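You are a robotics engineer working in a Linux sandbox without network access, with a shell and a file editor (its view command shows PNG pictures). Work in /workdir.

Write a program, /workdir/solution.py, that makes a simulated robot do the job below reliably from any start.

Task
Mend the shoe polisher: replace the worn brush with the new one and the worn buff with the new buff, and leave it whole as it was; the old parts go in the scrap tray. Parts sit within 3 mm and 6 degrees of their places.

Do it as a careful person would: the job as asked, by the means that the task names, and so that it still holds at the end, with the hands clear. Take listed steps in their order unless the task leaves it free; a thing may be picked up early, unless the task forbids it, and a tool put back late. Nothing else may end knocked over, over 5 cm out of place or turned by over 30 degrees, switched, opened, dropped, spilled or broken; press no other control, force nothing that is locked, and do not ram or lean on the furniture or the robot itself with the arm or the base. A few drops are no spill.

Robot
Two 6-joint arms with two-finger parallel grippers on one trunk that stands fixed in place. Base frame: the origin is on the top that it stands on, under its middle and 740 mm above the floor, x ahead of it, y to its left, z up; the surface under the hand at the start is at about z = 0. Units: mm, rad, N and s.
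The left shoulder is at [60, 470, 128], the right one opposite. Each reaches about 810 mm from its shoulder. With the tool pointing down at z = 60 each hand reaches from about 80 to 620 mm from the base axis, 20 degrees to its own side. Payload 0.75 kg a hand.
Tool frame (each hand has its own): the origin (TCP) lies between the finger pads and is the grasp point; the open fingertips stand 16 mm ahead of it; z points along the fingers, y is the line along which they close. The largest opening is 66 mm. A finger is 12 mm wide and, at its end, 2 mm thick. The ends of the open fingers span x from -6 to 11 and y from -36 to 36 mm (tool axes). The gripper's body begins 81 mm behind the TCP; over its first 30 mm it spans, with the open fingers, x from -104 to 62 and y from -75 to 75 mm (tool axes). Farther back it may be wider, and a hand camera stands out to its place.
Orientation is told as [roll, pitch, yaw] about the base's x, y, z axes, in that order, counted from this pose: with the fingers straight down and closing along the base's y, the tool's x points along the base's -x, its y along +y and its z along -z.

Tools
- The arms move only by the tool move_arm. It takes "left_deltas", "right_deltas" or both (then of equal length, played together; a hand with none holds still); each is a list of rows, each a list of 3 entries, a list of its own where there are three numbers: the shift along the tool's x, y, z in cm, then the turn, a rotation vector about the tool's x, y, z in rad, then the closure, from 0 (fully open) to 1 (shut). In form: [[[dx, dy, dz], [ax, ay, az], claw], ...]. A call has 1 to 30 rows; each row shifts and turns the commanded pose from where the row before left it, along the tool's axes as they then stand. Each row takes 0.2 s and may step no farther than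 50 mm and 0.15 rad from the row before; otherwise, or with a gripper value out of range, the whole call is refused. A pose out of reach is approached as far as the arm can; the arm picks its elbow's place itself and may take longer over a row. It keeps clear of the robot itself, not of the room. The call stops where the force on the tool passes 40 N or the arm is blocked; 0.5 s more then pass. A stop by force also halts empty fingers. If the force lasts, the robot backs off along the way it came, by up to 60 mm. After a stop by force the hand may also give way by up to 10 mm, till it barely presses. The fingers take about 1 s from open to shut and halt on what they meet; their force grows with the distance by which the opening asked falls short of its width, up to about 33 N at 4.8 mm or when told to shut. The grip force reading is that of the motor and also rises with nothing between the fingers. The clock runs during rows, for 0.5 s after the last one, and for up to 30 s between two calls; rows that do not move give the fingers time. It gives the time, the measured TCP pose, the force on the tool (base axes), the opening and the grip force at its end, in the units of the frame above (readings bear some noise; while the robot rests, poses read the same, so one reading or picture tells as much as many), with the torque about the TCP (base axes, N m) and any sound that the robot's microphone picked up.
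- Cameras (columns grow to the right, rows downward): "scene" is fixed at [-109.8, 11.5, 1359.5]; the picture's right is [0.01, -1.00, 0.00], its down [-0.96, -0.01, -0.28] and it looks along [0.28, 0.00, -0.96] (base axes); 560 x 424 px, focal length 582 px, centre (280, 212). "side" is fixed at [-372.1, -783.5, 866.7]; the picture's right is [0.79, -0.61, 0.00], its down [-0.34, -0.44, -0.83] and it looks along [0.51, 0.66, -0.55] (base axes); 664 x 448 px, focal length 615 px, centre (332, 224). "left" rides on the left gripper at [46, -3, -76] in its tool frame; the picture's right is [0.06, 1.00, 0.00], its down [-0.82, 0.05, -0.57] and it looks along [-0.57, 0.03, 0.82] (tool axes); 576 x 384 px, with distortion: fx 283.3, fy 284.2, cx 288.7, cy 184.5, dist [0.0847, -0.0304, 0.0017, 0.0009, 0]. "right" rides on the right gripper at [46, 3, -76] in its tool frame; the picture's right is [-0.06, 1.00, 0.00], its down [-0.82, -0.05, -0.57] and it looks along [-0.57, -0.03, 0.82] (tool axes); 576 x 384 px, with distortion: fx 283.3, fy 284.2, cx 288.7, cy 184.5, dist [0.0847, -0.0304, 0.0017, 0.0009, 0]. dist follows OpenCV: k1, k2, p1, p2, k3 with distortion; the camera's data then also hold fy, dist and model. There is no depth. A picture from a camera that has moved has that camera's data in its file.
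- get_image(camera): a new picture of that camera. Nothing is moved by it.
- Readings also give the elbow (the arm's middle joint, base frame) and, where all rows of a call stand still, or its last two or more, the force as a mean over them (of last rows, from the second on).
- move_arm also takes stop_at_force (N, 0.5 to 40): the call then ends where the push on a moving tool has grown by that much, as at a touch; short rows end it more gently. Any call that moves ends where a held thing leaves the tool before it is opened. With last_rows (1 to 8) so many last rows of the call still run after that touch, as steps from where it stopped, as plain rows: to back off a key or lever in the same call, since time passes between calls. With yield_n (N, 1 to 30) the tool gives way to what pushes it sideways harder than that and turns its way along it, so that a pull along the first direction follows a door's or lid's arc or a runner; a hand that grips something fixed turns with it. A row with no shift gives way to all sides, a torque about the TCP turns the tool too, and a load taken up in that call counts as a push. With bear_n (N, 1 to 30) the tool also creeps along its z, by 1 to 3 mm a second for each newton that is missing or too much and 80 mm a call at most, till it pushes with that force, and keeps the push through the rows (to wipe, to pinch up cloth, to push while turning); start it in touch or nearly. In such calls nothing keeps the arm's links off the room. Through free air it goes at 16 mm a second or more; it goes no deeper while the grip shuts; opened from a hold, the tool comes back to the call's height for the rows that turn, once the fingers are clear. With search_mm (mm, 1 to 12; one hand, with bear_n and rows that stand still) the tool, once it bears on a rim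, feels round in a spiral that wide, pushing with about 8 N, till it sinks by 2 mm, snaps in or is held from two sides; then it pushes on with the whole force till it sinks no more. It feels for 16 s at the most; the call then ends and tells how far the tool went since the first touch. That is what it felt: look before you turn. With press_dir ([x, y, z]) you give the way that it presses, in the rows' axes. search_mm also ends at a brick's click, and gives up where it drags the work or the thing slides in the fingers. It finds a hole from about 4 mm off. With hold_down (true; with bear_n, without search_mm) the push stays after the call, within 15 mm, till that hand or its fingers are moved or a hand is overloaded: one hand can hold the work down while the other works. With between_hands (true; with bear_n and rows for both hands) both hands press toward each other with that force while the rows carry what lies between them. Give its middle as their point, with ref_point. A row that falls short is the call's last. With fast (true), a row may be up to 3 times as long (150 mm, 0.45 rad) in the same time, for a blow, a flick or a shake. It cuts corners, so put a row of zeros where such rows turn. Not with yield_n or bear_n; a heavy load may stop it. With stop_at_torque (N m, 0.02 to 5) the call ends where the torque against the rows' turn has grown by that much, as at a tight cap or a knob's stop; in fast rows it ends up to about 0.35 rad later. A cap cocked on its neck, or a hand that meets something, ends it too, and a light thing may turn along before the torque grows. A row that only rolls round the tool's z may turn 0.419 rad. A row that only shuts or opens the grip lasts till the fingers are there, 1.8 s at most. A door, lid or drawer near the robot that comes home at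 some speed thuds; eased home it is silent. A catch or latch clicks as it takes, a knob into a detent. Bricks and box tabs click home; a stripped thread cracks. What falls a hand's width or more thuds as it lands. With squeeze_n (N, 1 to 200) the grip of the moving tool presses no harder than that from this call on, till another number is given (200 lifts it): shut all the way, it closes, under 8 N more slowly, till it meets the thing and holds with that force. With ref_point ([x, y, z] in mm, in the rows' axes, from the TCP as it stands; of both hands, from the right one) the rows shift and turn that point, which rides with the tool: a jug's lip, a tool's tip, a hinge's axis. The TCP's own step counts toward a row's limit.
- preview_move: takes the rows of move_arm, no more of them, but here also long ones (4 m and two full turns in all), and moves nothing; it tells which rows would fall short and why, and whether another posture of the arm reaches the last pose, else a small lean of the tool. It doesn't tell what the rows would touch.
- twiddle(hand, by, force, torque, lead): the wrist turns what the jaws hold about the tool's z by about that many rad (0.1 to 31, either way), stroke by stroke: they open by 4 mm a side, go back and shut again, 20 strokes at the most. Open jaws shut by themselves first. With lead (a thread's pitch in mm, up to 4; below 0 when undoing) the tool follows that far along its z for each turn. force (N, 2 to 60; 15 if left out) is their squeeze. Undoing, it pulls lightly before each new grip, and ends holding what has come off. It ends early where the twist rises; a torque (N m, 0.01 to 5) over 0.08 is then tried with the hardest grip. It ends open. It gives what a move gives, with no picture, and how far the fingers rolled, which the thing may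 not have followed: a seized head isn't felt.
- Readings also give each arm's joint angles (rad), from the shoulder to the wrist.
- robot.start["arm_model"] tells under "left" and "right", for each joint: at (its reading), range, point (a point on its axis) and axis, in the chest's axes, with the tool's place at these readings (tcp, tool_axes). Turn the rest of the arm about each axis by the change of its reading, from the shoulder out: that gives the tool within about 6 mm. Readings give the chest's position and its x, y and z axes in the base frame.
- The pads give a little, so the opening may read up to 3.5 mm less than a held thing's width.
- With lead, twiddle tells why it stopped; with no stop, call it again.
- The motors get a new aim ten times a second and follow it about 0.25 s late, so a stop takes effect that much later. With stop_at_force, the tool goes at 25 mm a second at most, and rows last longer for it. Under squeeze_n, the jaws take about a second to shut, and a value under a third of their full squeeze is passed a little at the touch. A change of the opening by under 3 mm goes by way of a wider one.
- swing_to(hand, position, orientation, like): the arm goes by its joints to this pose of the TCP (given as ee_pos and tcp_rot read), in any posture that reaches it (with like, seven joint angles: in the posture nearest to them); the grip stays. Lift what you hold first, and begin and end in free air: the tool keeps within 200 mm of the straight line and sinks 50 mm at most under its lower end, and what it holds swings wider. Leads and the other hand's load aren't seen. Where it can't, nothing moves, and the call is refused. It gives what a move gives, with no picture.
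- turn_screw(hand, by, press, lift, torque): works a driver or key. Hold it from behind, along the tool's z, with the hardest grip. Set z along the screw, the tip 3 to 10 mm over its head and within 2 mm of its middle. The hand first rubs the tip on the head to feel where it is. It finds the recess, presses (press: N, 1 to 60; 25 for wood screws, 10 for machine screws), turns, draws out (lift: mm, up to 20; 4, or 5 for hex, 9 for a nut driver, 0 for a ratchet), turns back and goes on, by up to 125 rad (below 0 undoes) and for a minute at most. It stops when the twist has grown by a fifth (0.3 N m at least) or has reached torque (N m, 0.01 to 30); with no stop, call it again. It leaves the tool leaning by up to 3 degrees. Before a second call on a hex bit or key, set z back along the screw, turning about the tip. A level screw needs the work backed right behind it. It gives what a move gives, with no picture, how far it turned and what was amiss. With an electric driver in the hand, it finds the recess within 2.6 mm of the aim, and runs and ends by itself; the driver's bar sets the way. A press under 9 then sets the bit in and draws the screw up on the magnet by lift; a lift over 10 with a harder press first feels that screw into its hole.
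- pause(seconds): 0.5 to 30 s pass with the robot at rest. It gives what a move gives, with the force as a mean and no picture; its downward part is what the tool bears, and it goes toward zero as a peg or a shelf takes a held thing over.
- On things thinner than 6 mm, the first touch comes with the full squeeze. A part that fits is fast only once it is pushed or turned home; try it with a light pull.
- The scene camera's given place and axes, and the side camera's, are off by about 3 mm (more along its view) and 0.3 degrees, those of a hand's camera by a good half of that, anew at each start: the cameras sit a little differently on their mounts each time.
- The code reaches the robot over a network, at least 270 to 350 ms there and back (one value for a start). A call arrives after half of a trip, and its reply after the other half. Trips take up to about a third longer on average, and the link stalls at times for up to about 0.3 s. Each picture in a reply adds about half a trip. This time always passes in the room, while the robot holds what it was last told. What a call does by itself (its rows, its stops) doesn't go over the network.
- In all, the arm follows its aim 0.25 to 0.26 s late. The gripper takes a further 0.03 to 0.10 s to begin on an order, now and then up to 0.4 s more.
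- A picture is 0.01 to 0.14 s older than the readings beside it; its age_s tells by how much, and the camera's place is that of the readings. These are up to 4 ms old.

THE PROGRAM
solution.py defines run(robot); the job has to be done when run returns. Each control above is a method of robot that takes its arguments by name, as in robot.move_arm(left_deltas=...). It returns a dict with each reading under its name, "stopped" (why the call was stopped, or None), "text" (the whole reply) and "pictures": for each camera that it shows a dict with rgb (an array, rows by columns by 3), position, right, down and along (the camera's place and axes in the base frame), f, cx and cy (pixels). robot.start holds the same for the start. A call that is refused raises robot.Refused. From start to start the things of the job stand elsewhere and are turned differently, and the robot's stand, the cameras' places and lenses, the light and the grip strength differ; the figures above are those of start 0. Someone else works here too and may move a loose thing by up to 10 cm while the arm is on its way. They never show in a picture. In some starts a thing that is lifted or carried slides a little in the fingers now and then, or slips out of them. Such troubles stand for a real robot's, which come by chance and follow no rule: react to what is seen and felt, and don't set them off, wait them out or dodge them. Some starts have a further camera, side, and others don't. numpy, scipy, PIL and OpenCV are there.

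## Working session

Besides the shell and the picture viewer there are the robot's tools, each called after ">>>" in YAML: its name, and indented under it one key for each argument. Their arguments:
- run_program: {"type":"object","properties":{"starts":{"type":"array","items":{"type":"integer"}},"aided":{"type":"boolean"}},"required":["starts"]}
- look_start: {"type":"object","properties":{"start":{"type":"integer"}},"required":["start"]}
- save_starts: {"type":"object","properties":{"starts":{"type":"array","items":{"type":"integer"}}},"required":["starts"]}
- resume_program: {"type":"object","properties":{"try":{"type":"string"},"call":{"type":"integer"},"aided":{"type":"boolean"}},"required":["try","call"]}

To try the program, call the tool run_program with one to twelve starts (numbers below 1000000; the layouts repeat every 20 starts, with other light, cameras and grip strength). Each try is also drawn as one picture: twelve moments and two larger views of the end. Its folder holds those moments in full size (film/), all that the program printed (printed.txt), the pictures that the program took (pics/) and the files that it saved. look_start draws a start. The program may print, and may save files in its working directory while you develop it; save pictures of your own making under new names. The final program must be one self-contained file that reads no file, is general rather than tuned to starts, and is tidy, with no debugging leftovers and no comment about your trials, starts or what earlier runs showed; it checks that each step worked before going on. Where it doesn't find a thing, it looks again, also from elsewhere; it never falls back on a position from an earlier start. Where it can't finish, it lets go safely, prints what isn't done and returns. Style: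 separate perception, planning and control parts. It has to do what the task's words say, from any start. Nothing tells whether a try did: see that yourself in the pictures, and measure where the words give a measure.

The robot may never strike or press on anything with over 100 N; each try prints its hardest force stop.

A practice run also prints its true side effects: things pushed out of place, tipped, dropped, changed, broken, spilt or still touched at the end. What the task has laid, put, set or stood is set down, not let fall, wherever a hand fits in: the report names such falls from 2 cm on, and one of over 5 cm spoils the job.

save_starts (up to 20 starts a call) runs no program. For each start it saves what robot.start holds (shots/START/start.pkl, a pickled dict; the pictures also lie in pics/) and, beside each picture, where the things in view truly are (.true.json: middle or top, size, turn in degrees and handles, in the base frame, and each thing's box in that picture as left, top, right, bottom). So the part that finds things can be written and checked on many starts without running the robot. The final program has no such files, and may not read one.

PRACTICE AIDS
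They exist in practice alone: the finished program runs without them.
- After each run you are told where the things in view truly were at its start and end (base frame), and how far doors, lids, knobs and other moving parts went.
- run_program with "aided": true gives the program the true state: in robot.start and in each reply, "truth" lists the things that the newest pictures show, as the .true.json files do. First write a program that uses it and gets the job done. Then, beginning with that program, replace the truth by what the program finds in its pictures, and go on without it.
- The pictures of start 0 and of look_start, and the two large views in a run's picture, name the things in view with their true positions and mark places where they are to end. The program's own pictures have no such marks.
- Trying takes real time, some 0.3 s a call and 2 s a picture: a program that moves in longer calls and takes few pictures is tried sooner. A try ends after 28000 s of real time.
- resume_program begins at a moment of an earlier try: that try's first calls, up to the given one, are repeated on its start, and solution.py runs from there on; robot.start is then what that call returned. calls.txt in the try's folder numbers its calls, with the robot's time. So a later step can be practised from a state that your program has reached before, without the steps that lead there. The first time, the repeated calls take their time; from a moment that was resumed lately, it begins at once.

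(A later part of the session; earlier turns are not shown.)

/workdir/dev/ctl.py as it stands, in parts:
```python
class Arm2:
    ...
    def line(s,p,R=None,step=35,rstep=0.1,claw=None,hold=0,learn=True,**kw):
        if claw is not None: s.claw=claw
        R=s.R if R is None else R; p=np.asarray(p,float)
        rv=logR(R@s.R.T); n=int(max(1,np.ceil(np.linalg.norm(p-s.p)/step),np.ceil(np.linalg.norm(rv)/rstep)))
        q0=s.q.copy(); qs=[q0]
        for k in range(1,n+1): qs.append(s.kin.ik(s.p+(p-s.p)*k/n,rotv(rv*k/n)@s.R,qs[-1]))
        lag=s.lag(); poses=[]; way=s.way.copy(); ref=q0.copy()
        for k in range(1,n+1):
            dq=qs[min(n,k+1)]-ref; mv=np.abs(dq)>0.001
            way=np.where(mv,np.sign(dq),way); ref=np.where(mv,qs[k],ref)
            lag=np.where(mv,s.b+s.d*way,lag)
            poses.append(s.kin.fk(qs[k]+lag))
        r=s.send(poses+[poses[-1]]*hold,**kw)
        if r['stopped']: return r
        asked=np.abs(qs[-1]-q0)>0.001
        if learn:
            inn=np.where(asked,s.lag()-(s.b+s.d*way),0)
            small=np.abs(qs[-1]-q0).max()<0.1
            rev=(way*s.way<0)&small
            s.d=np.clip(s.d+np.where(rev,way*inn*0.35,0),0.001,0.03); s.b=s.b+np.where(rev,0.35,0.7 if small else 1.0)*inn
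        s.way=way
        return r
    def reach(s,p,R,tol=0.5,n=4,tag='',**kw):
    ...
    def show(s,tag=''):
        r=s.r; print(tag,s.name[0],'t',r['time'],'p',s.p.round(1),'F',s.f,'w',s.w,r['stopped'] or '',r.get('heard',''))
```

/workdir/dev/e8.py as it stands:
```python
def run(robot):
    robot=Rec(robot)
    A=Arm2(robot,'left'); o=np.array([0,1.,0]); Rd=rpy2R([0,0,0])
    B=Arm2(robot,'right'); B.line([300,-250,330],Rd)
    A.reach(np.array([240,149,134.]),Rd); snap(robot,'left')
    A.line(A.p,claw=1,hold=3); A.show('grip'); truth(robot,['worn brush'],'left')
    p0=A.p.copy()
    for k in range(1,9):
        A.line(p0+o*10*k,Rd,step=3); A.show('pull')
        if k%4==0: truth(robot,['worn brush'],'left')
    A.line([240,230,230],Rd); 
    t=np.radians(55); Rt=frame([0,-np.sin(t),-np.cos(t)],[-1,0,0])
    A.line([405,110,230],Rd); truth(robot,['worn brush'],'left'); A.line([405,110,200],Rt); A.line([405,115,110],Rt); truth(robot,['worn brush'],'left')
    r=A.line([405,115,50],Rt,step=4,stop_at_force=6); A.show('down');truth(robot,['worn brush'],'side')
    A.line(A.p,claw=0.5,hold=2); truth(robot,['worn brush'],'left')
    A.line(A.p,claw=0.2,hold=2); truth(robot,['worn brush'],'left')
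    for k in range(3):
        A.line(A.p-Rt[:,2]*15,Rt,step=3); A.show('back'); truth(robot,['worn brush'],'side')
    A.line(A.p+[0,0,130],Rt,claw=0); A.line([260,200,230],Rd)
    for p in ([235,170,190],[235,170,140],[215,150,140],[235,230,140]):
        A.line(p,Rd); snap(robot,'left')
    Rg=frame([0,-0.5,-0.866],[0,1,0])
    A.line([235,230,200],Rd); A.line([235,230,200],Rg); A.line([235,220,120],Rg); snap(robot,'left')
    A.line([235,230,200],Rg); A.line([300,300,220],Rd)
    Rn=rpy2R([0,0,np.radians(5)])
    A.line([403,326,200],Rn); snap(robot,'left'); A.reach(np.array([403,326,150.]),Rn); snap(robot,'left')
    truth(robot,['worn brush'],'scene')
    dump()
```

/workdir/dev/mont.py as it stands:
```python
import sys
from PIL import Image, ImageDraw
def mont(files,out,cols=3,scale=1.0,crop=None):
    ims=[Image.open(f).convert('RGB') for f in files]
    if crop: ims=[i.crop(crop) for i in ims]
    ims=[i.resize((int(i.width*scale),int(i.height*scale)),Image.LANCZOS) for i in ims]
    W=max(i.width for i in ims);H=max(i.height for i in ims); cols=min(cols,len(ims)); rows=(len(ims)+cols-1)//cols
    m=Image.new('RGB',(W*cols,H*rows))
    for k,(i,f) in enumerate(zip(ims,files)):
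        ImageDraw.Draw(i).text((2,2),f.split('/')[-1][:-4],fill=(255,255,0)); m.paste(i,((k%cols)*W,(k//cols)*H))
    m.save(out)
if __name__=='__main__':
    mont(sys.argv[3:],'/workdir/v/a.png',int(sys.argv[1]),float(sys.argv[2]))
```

>>> resume_program:
  try: "007_start0"
  call: 106
  aided: true

```text
start 0: the program crashed; ended at 198 s after 46 calls; force stops 11, the hardest at 54 N; side effects: worn wheel left is still touched; picture: runs/009_start0/film.png
truly, at the start (base frame, mm): new brush middle [403.0, 326.0, 63.0], turned 5.0 degrees; shaft spacer middle [235.0, 170.0, 95.0], turned 90.0 degrees; new buff middle [274.0, -289.0, 63.0], turned 31.0 degrees; shaft spacer middle [235.0, -120.0, 95.0], turned -90.0 degrees; end cap middle [235.0, 190.0, 95.0], turned 90.0 degrees; end cap middle [235.0, -140.0, 95.0], turned 90.0 degrees; worn brush middle [235.0, 144.0, 95.0], turned 90.0 degrees; worn buff middle [235.0, -94.0, 95.0], turned -90.0 degrees; scrap tray top [405.0, 25.0, 4.0], turned -90.0 degrees; scrap tray middle [405.0, 25.0, 15.0], turned -90.0 degrees; wheel cradle middle [403.0, 326.0, 13.0], turned -85.0 degrees; wheel cradle middle [274.0, -289.0, 13.0], turned -59.0 degrees; leaflet middle [584.0, 25.0, 133.0], turned -90.0 degrees; shoe nozzle middle [301.0, 535.0, 43.0], turned -90.0 degrees; short air tube middle [410.0, 535.0, 45.0], turned -90.0 degrees
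truly, at the end (base frame, mm): new brush middle [403.0, 326.0, 63.0], turned 5.0 degrees; shaft spacer middle [135.0, 330.0, 7.0], turned 94.0 degrees; new buff middle [274.0, -289.0, 63.0], turned 31.0 degrees; shaft spacer middle [235.0, -120.0, 95.0], turned -90.0 degrees; end cap middle [106.0, 235.0, 14.0], turned 86.0 degrees; end cap middle [235.0, -140.0, 95.0], turned 90.0 degrees; worn brush middle [235.0, 145.0, 95.0], turned -2.0 degrees; worn buff middle [235.0, -94.0, 95.0], turned -90.0 degrees; scrap tray top [404.0, 27.0, 4.0], turned -90.0 degrees; scrap tray middle [404.0, 27.0, 15.0], turned -90.0 degrees; wheel cradle middle [403.0, 326.0, 13.0], turned -85.0 degrees; wheel cradle middle [274.0, -289.0, 13.0], turned -59.0 degrees; leaflet middle [584.0, 25.0, 133.0], turned -90.0 degrees; shoe nozzle middle [301.0, 535.0, 43.0], turned -90.0 degrees; timer knob middle [195.0, 535.0, 9.0], turned -90.0 degrees; short air tube middle [410.0, 535.0, 45.0], turned -90.0 degrees
pped in row 6 (left hand): the force on the tool passed its limit at 40 N (the readings are from after the stop); the commanded pose is now the measured one 
pull l t 158.5 p [241.  146.7 131.1] F [-1.   1.6 -0.7] w 55.4 stopped in row 5 (left hand): the force on the tool passed its limit at 40 N (the readings are from after the stop); the commanded pose is now the measured one 
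pull l t 160.4 p [241.5 146.5 130.9] F [-0.5  0.1  0.7] w 54.1 stopped in row 6 (left hand): the force on the tool passed its limit at 40 N (the readings are from after the stop); the commanded pose is now the measured one 
pull l t 162.4 p [242.3 147.2 130.7] F [-0.2 -2.4 -2.9] w 46.5 stopped in row 6 (left hand): the force on the tool passed its limit at 40 N (the readings are from after the stop); the commanded pose is now the measured one 
   truth [('worn brush', [235.0, 144.0, 95.0], 0.0, 90)]
   truth [('worn brush', [235.0, 144.0, 95.0], 0.0, 90)]
   truth [('worn brush', [235.0, 145.0, 95.0], 0.0, 90)]
down l t 175.3 p [403.9 111.5  47.2] F [ 1.4 -0.2  1.8] w 0.0  
   truth [('worn brush', [235.0, 145.0, 95.0], 0.0, 90)]
   truth [('worn brush', [235.0, 145.0, 95.0], 0.0, 90)]
   truth [('worn brush', [235.0, 145.0, 95.0], 0.0, 90)]
back l t 182.5 p [404.8 121.6  66.5] F [ 3.7 -2.3 -2.8] w 52.5  
   truth [('worn brush', [235.0, 145.0, 95.0], 0.0, 90)]
back l t 184.9 p [405.5 134.1  76. ] F [ 4.  -3.1 -1.8] w 52.5  
   truth [('worn brush', [235.0, 145.0, 95.0], 0.0, 90)]
back l t 187.3 p [406.1 147.8  85.2] F [ 4.4 -2.7 -1. ] w 52.5  
   truth [('worn brush', [235.0, 145.0, 95.0], 0.0, 90)]
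Traceback (most recent call last):
  File "solution.py", line 179, in run
    A.line(p,Rd); snap(robot,'left')
    ~~~~~~^^^^^^
  File "solution.py", line 140, in line
    r=s.send(poses+[poses[-1]]*hold,**kw)
  File "solution.py", line 124, in send
    r=s.robot.move_arm(**{s.name+'_deltas':rows[i:i+30]},**kw); s.take(r)
  File "solution.py", line 38, in f
    r=getattr(s.robot,n)(**kw); LOG.append((n,kw,dict(r))); return r
Refused: row 1 steps farther than a row can; nothing moved
```

```bash
cd /workdir/runs/009_start0/; head -9 printed.txt | cut -c1-130; cd pics; ls *.png | tr '\n' ' '; python3 /workdir/dev/mont.py 3 1 $(ls 1*_left.png | tail -9 | head -3)
```

```text
 reach [4.2 1.2 0.6 0.6 0.8] b [ 4. -6.  4.  3.  2.  2.] d [8. 8. 8. 5. 2. 7.] rot 0.4
grip l t 145.6 p [239.5 143.6 133.1] F [ 2.5 -4.7 -0.8] w 41.9  
   truth [('worn brush', [235.0, 144.0, 95.0], -2.0, 90)]
pull l t 147.9 p [239.9 143.8 133. ] F [  6.7 -20.3  -3.3] w 41.9  
pull l t 150.1 p [240.4 147.  132.6] F [-0.9  2.5 -0.7] w 53.5 stopped in row 7 (left hand): the force on the tool passed its limi
pull l t 152.1 p [240.7 147.3 132.2] F [-1.5  3.6 -0.7] w 56.1 stopped in row 6 (left hand): the force on the tool passed its limi
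pull l t 154.1 p [240.9 146.9 131.8] F [ 0.2  0.3 -1.5] w 47.5 stopped in row 6 (left hand): the force on the tool passed its limi
   truth [('worn brush', [235.0, 144.0, 95.0], 0.0, 90)]
pull l t 156.6 p [241.2 146.7 131.7] F [-0.8  0.3  0.3] w 47.2 stopped in row 6 (left hand): the force on the tool passed its limi
138_left.png 141_left.png 147_left.png 153_left.png 156_left.png 159_left.png 162_side.png 164_left.png 167_left.png 169_side.png 171_side.png 173_side.png 178_left.png 180_left.png 182_left.png 
```

View /workdir/v/a.png

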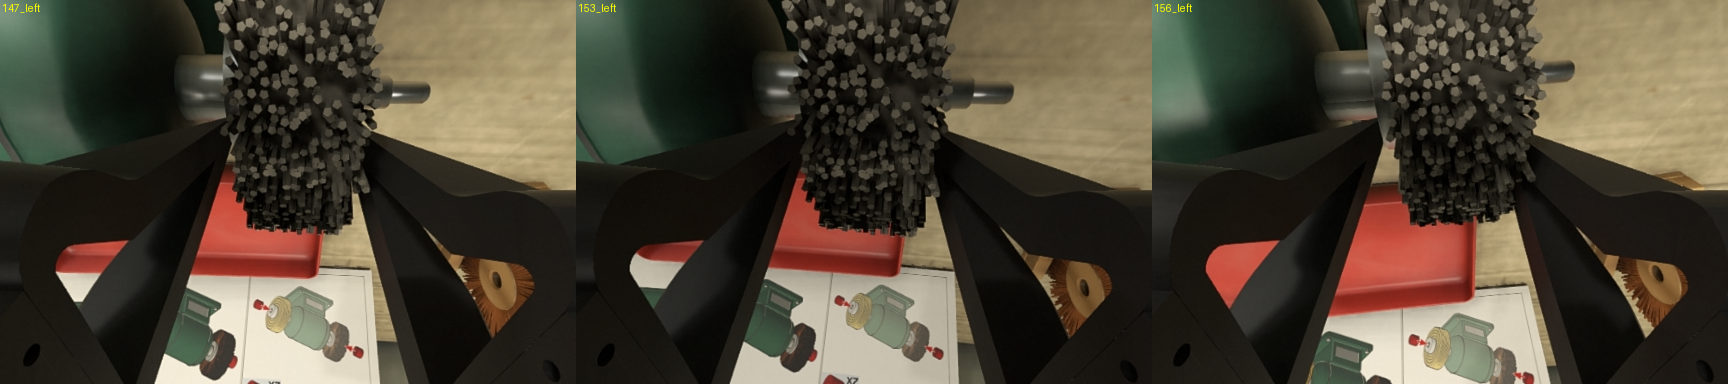

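```bash
cd /workdir; python3 - <<'EOF'
s=open('dev/e8.py').read()
s=s.replace("[240,149,134.]","[238,144,148.]").replace("    p0=A.p.copy()\n","    p0=A.p.copy(); assert A.w<38\n").replace("step=3); A.show('pull')","step=3,learn=False); A.show('pull'); assert not A.r['stopped']")
s=s.replace("Rt,step=3)","Rt,step=3,learn=False)")
open('dev/e8.py','w').write(s)
s=open('dev/ctl.py').read()
s=s.replace("        s.way=way\n","        s.way=way; s.b=np.clip(s.b,-0.025,0.025)\n")
open('dev/ctl.py','w').write(s)
EOF
cat dev/base.py dev/quick.py dev/ctl.py dev/e8.py > solution.py
```

```text
(no output)
```

>>> resume_program:
  try: "007_start0"
  call: 106
  aided: true

```text
start 0: the program ran to its end; ended at 213 s after 62 calls; force stops 0; side effects: none; picture: runs/010_start0/film.png
truly, at the start (base frame, mm): new brush middle [403.0, 326.0, 63.0], turned 5.0 degrees; shaft spacer middle [235.0, 170.0, 95.0], turned 90.0 degrees; new buff middle [274.0, -289.0, 63.0], turned 31.0 degrees; shaft spacer middle [235.0, -120.0, 95.0], turned -90.0 degrees; end cap middle [235.0, 190.0, 95.0], turned 90.0 degrees; end cap middle [235.0, -140.0, 95.0], turned 90.0 degrees; worn brush middle [235.0, 144.0, 95.0], turned 90.0 degrees; worn buff middle [235.0, -94.0, 95.0], turned -90.0 degrees; scrap tray top [405.0, 25.0, 4.0], turned -90.0 degrees; scrap tray middle [405.0, 25.0, 15.0], turned -90.0 degrees; wheel cradle middle [403.0, 326.0, 13.0], turned -85.0 degrees; wheel cradle middle [274.0, -289.0, 13.0], turned -59.0 degrees; leaflet middle [584.0, 25.0, 133.0], turned -90.0 degrees; shoe nozzle middle [301.0, 535.0, 43.0], turned -90.0 degrees; short air tube middle [410.0, 535.0, 45.0], turned -90.0 degrees
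truly, at the end (base frame, mm): new brush middle [403.0, 326.0, 63.0], turned 5.0 degrees; shaft spacer middle [135.0, 330.0, 7.0], turned 94.0 degrees; new buff middle [274.0, -289.0, 63.0], turned 31.0 degrees; shaft spacer middle [235.0, -120.0, 95.0], turned -90.0 degrees; end cap middle [106.0, 235.0, 14.0], turned 86.0 degrees; end cap middle [235.0, -140.0, 95.0], turned 90.0 degrees; worn brush middle [398.0, 76.0, 22.0], turned 72.0 degrees; worn buff middle [235.0, -94.0, 95.0], turned -90.0 degrees; scrap tray top [405.0, 25.0, 4.0], turned -90.0 degrees; wheel cradle middle [403.0, 326.0, 13.0], turned -85.0 degrees; short air tube middle [410.0, 535.0, 45.0], turned -90.0 degrees; shoe nozzle middle [301.0, 535.0, 43.0], turned -90.0 degrees; long air tube middle [410.0, 615.0, 70.0], turned -90.0 degrees; shoe nozzle middle [301.0, 615.0, 43.0], turned -90.0 degrees; wheel cradle middle [274.0, -289.0, 13.0], turned -59.0 degrees; timer knob middle [195.0, 535.0, 9.0], turned -90.0 degrees
 reach [4.1 1.4 1.1 1.8 1.2] b [ 3. -7.  7.  4.  1.  5.] d [7. 9. 8. 5. 1. 4.] rot 0.7
grip l t 141.2 p [240.9 146.4 146.7] F [ 1.1 -4.   0.9] w 33.7  
   truth [('worn brush', [235.0, 145.0, 95.0], -13.0, 89)]
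pull l t 143.3 p [241.4 155.3 147. ] F [ 2.2 -5.1  1.1] w 33.7  
pull l t 145.0 p [241.1 165.3 146.5] F [ 2.9 -5.2 -0.1] w 33.7  
pull l t 146.7 p [241.4 176.  146.2] F [ 1.7 -4.1  0.4] w 33.7  
pull l t 148.3 p [240.8 186.6 146.5] F [ 2.9 -3.3  0.3] w 33.7  
   truth [('worn brush', [235.0, 186.0, 95.0], -13.0, 88)]
pull l t 150.5 p [241.4 195.7 147.4] F [ 2.1 -5.2  0.4] w 33.7  
pull l t 152.2 p [241.2 206.9 146.7] F [ 1.4 -4.1 -0.6] w 33.7  
pull l t 153.8 p [241.  215.5 146.8] F [ 1.7 -3.8 -0.3] w 33.7  
pull l t 155.6 p [241.1 226.3 146.2] F [ 1.5 -3.3  0.6] w 33.7  
   truth [('worn brush', [236.0, 227.0, 96.0], -15.0, 88)]
   truth [('worn brush', [392.0, 107.0, 177.0], -18.0, 87)]
   truth [('worn brush', [375.0, 67.0, 71.0], 71.0, 142)]
down l t 167.2 p [410.3 114.4 110.2] F [ 0.8 -1.3 -1.4] w 33.3 stopped in row 5 (left hand): the force on the tool changed by as much as was asked; the commanded pose now lies on the row's line, as far along as the tool got 
   truth [('worn brush', [382.0, 65.0, 67.0], 70.0, 143)]
   truth [('worn brush', [382.0, 65.0, 67.0], 70.0, 143)]
   truth [('worn brush', [391.0, 67.0, 53.0], 74.0, 138)]
back l t 173.7 p [408.6 128.  116.5] F [ 0.5 -1.3 -2.4] w 53.1  
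   truth [('worn brush', [398.0, 76.0, 22.0], 72.0, 180)]
back l t 176.2 p [407.  141.3 122.7] F [ 4.2 -2.3 -1.3] w 53.1  
   truth [('worn brush', [398.0, 76.0, 22.0], 72.0, 180)]
back l t 178.8 p [404.7 155.7 129.5] F [ 5.1 -2.  -1.3] w 53.1  
   truth [('worn brush', [398.0, 76.0, 22.0], 72.0, 180)]
 reach [4.4 2.  1.4 1.2 0.8] b [-0.  8. -9. -4.  2.  7.] d [7. 9. 7. 1. 1. 2.] rot 0.3
   truth [('worn brush', [398.0, 76.0, 22.0], 72.0, 180)]
```

```bash
cd /workdir/runs/010_start0/; head -9 printed.txt | cut -c1-130; cd pics; ls *.png | tr '\n' ' '; python3 /workdir/dev/mont.py 4 0.85 $(ls 1*.png | tail -19 | head -19)
```

```text
 reach [4.1 1.4 1.1 1.8 1.2] b [ 3. -7.  7.  4.  1.  5.] d [7. 9. 8. 5. 1. 4.] rot 0.7
grip l t 141.2 p [240.9 146.4 146.7] F [ 1.1 -4.   0.9] w 33.7  
   truth [('worn brush', [235.0, 145.0, 95.0], -13.0, 89)]
pull l t 143.3 p [241.4 155.3 147. ] F [ 2.2 -5.1  1.1] w 33.7  
pull l t 145.0 p [241.1 165.3 146.5] F [ 2.9 -5.2 -0.1] w 33.7  
pull l t 146.7 p [241.4 176.  146.2] F [ 1.7 -4.1  0.4] w 33.7  
pull l t 148.3 p [240.8 186.6 146.5] F [ 2.9 -3.3  0.3] w 33.7  
   truth [('worn brush', [235.0, 186.0, 95.0], -13.0, 88)]
pull l t 150.5 p [241.4 195.7 147.4] F [ 2.1 -5.2  0.4] w 33.7  
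139_left.png 141_left.png 147_left.png 153_left.png 156_left.png 160_left.png 162_side.png 164_left.png 166_left.png 169_side.png 171_side.png 173_side.png 178_left.png 180_left.png 182_left.png 184_left.png 189_left.png 193_left.png 200_left.png 201_scene.png 
```

View /workdir/v/a.png

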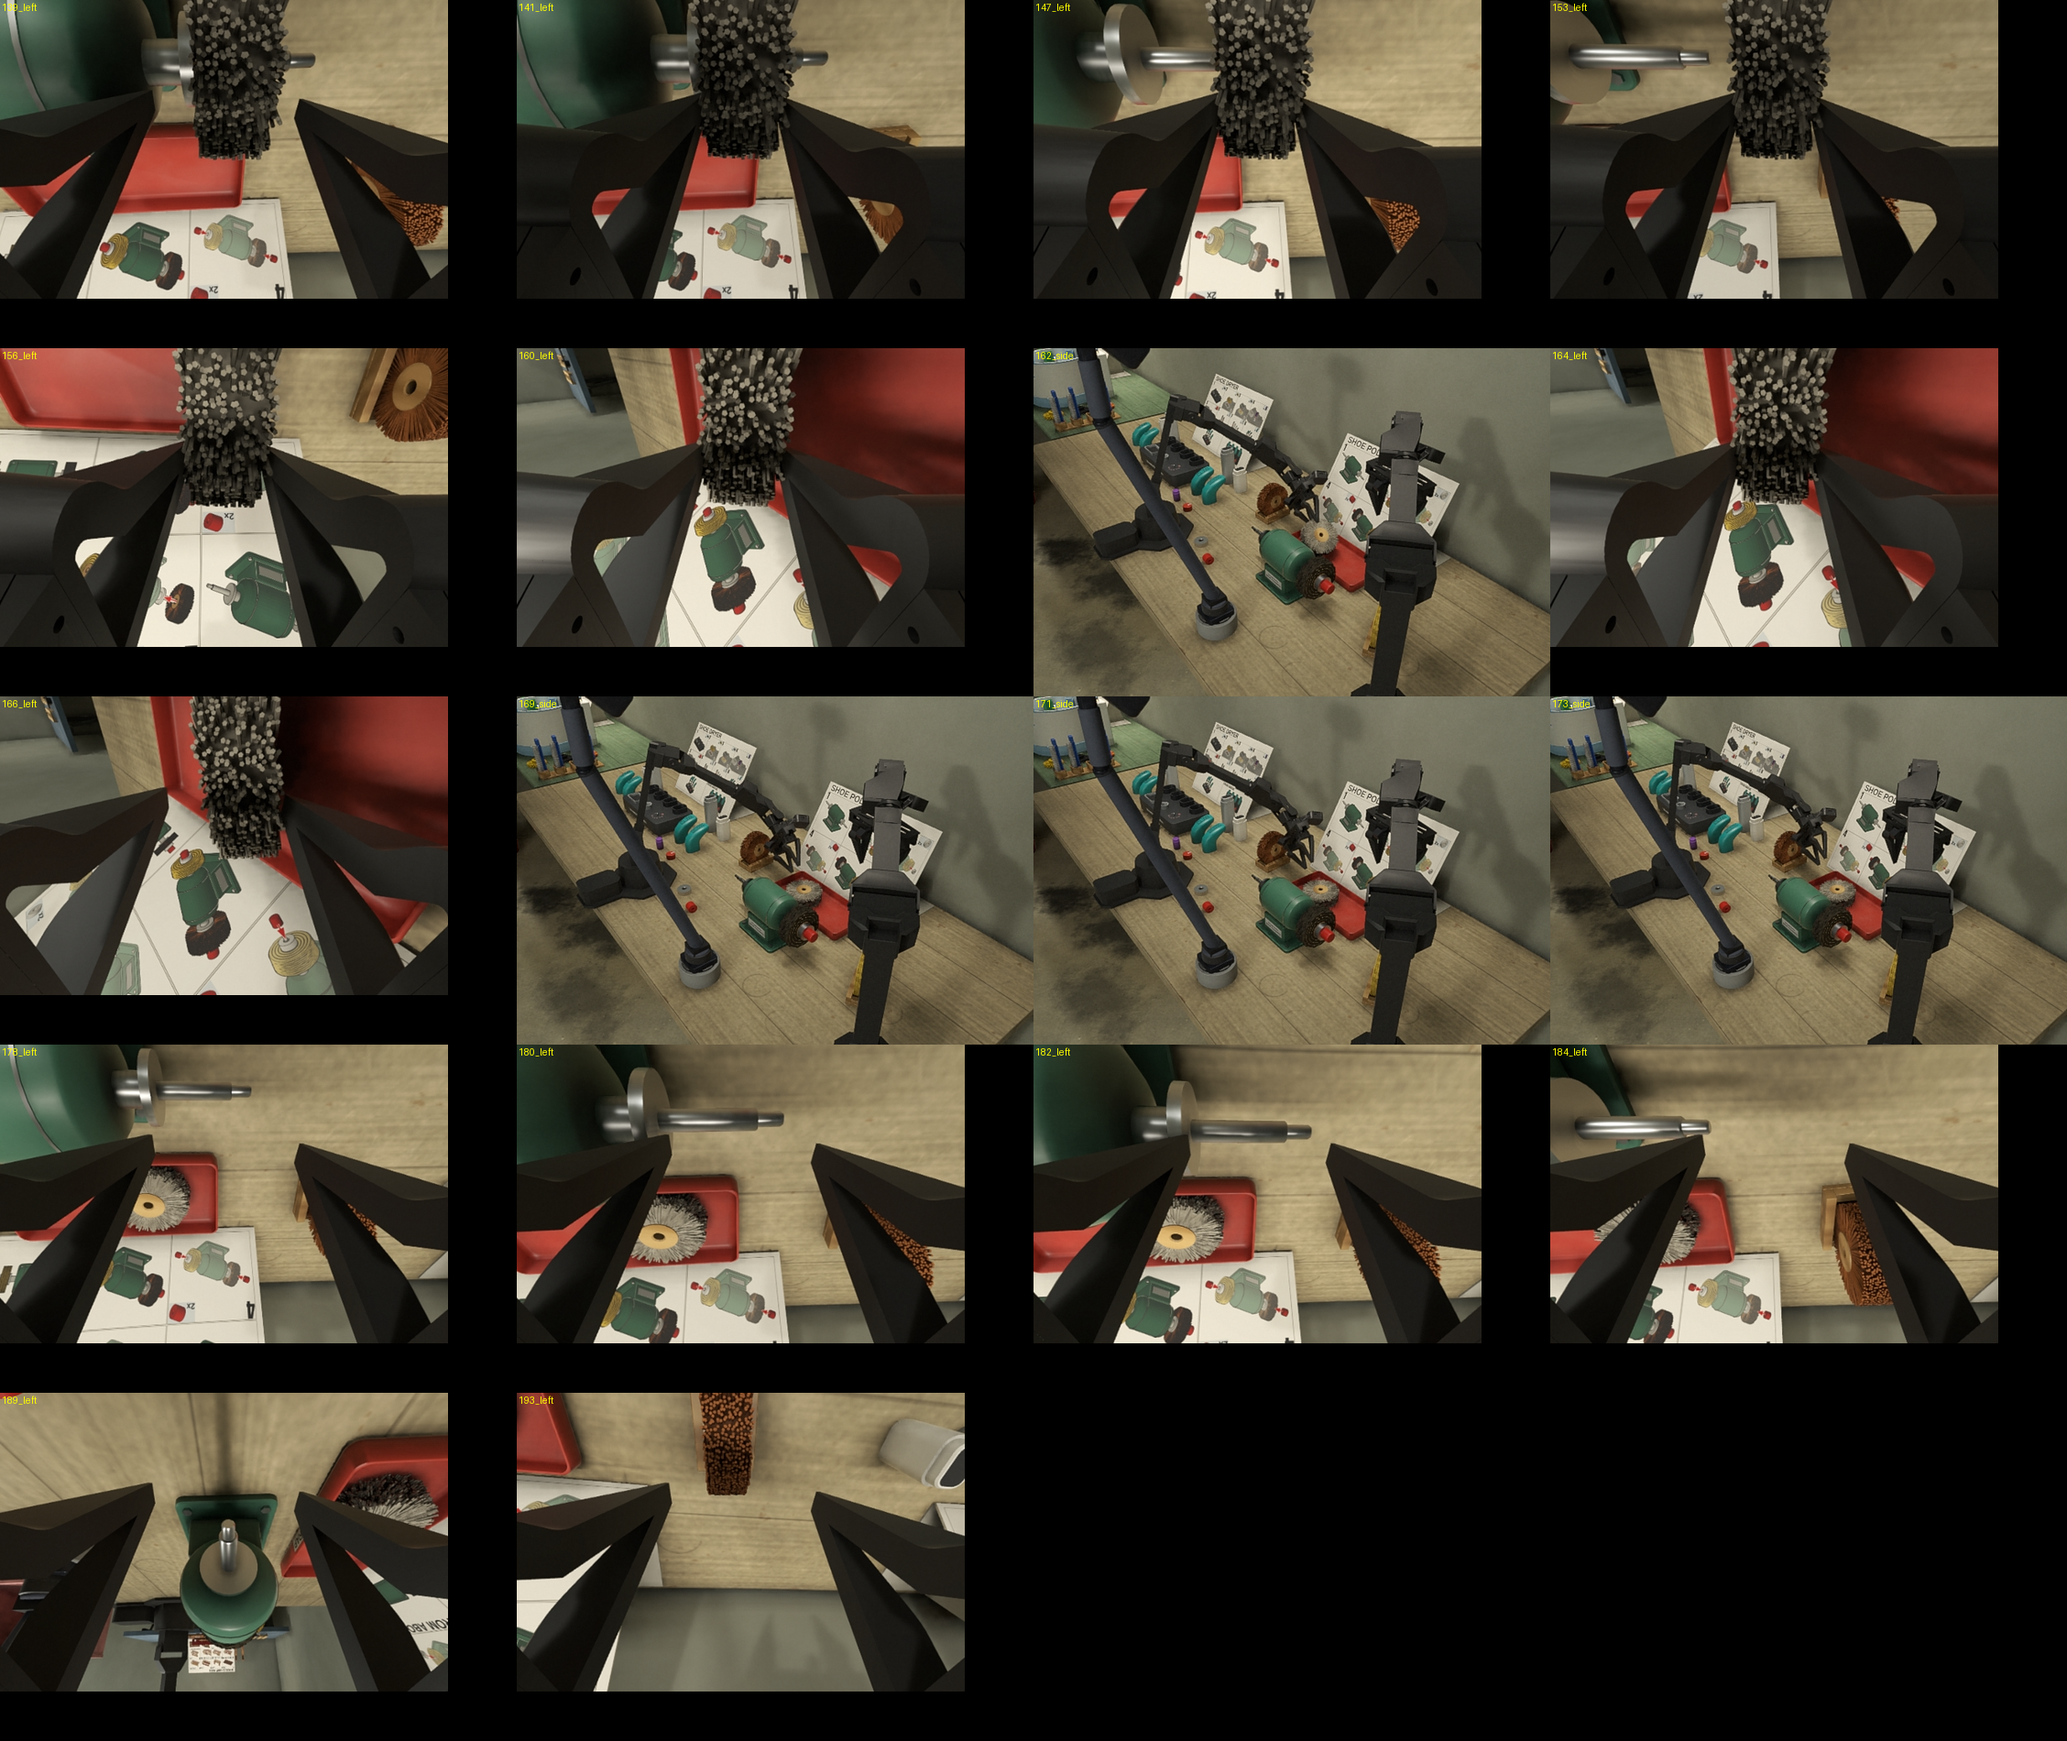

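```bash
cd /workdir
cd runs/010_start0/pics; python3 -c "
from PIL import Image
m=Image.new('RGB',(1400,1000))
m.paste(Image.open('178_left.png').crop((0,0,350,200)).resize((700,400),Image.BICUBIC),(0,0))
m.paste(Image.open('153_left.png').crop((0,0,233,133)).resize((700,400),Image.BICUBIC),(700,0))
m.paste(Image.open('189_left.png').crop((180,115,413,335)).resize((635,600),Image.BICUBIC),(0,400))
m.paste(Image.open('/workdir/shots/4/pics/000_scene.png').crop((120,160,345,280)).resize((765,408),Image.BICUBIC),(635,400))
m.save('/workdir/v/a.png')"
```

```text
(no output)
```

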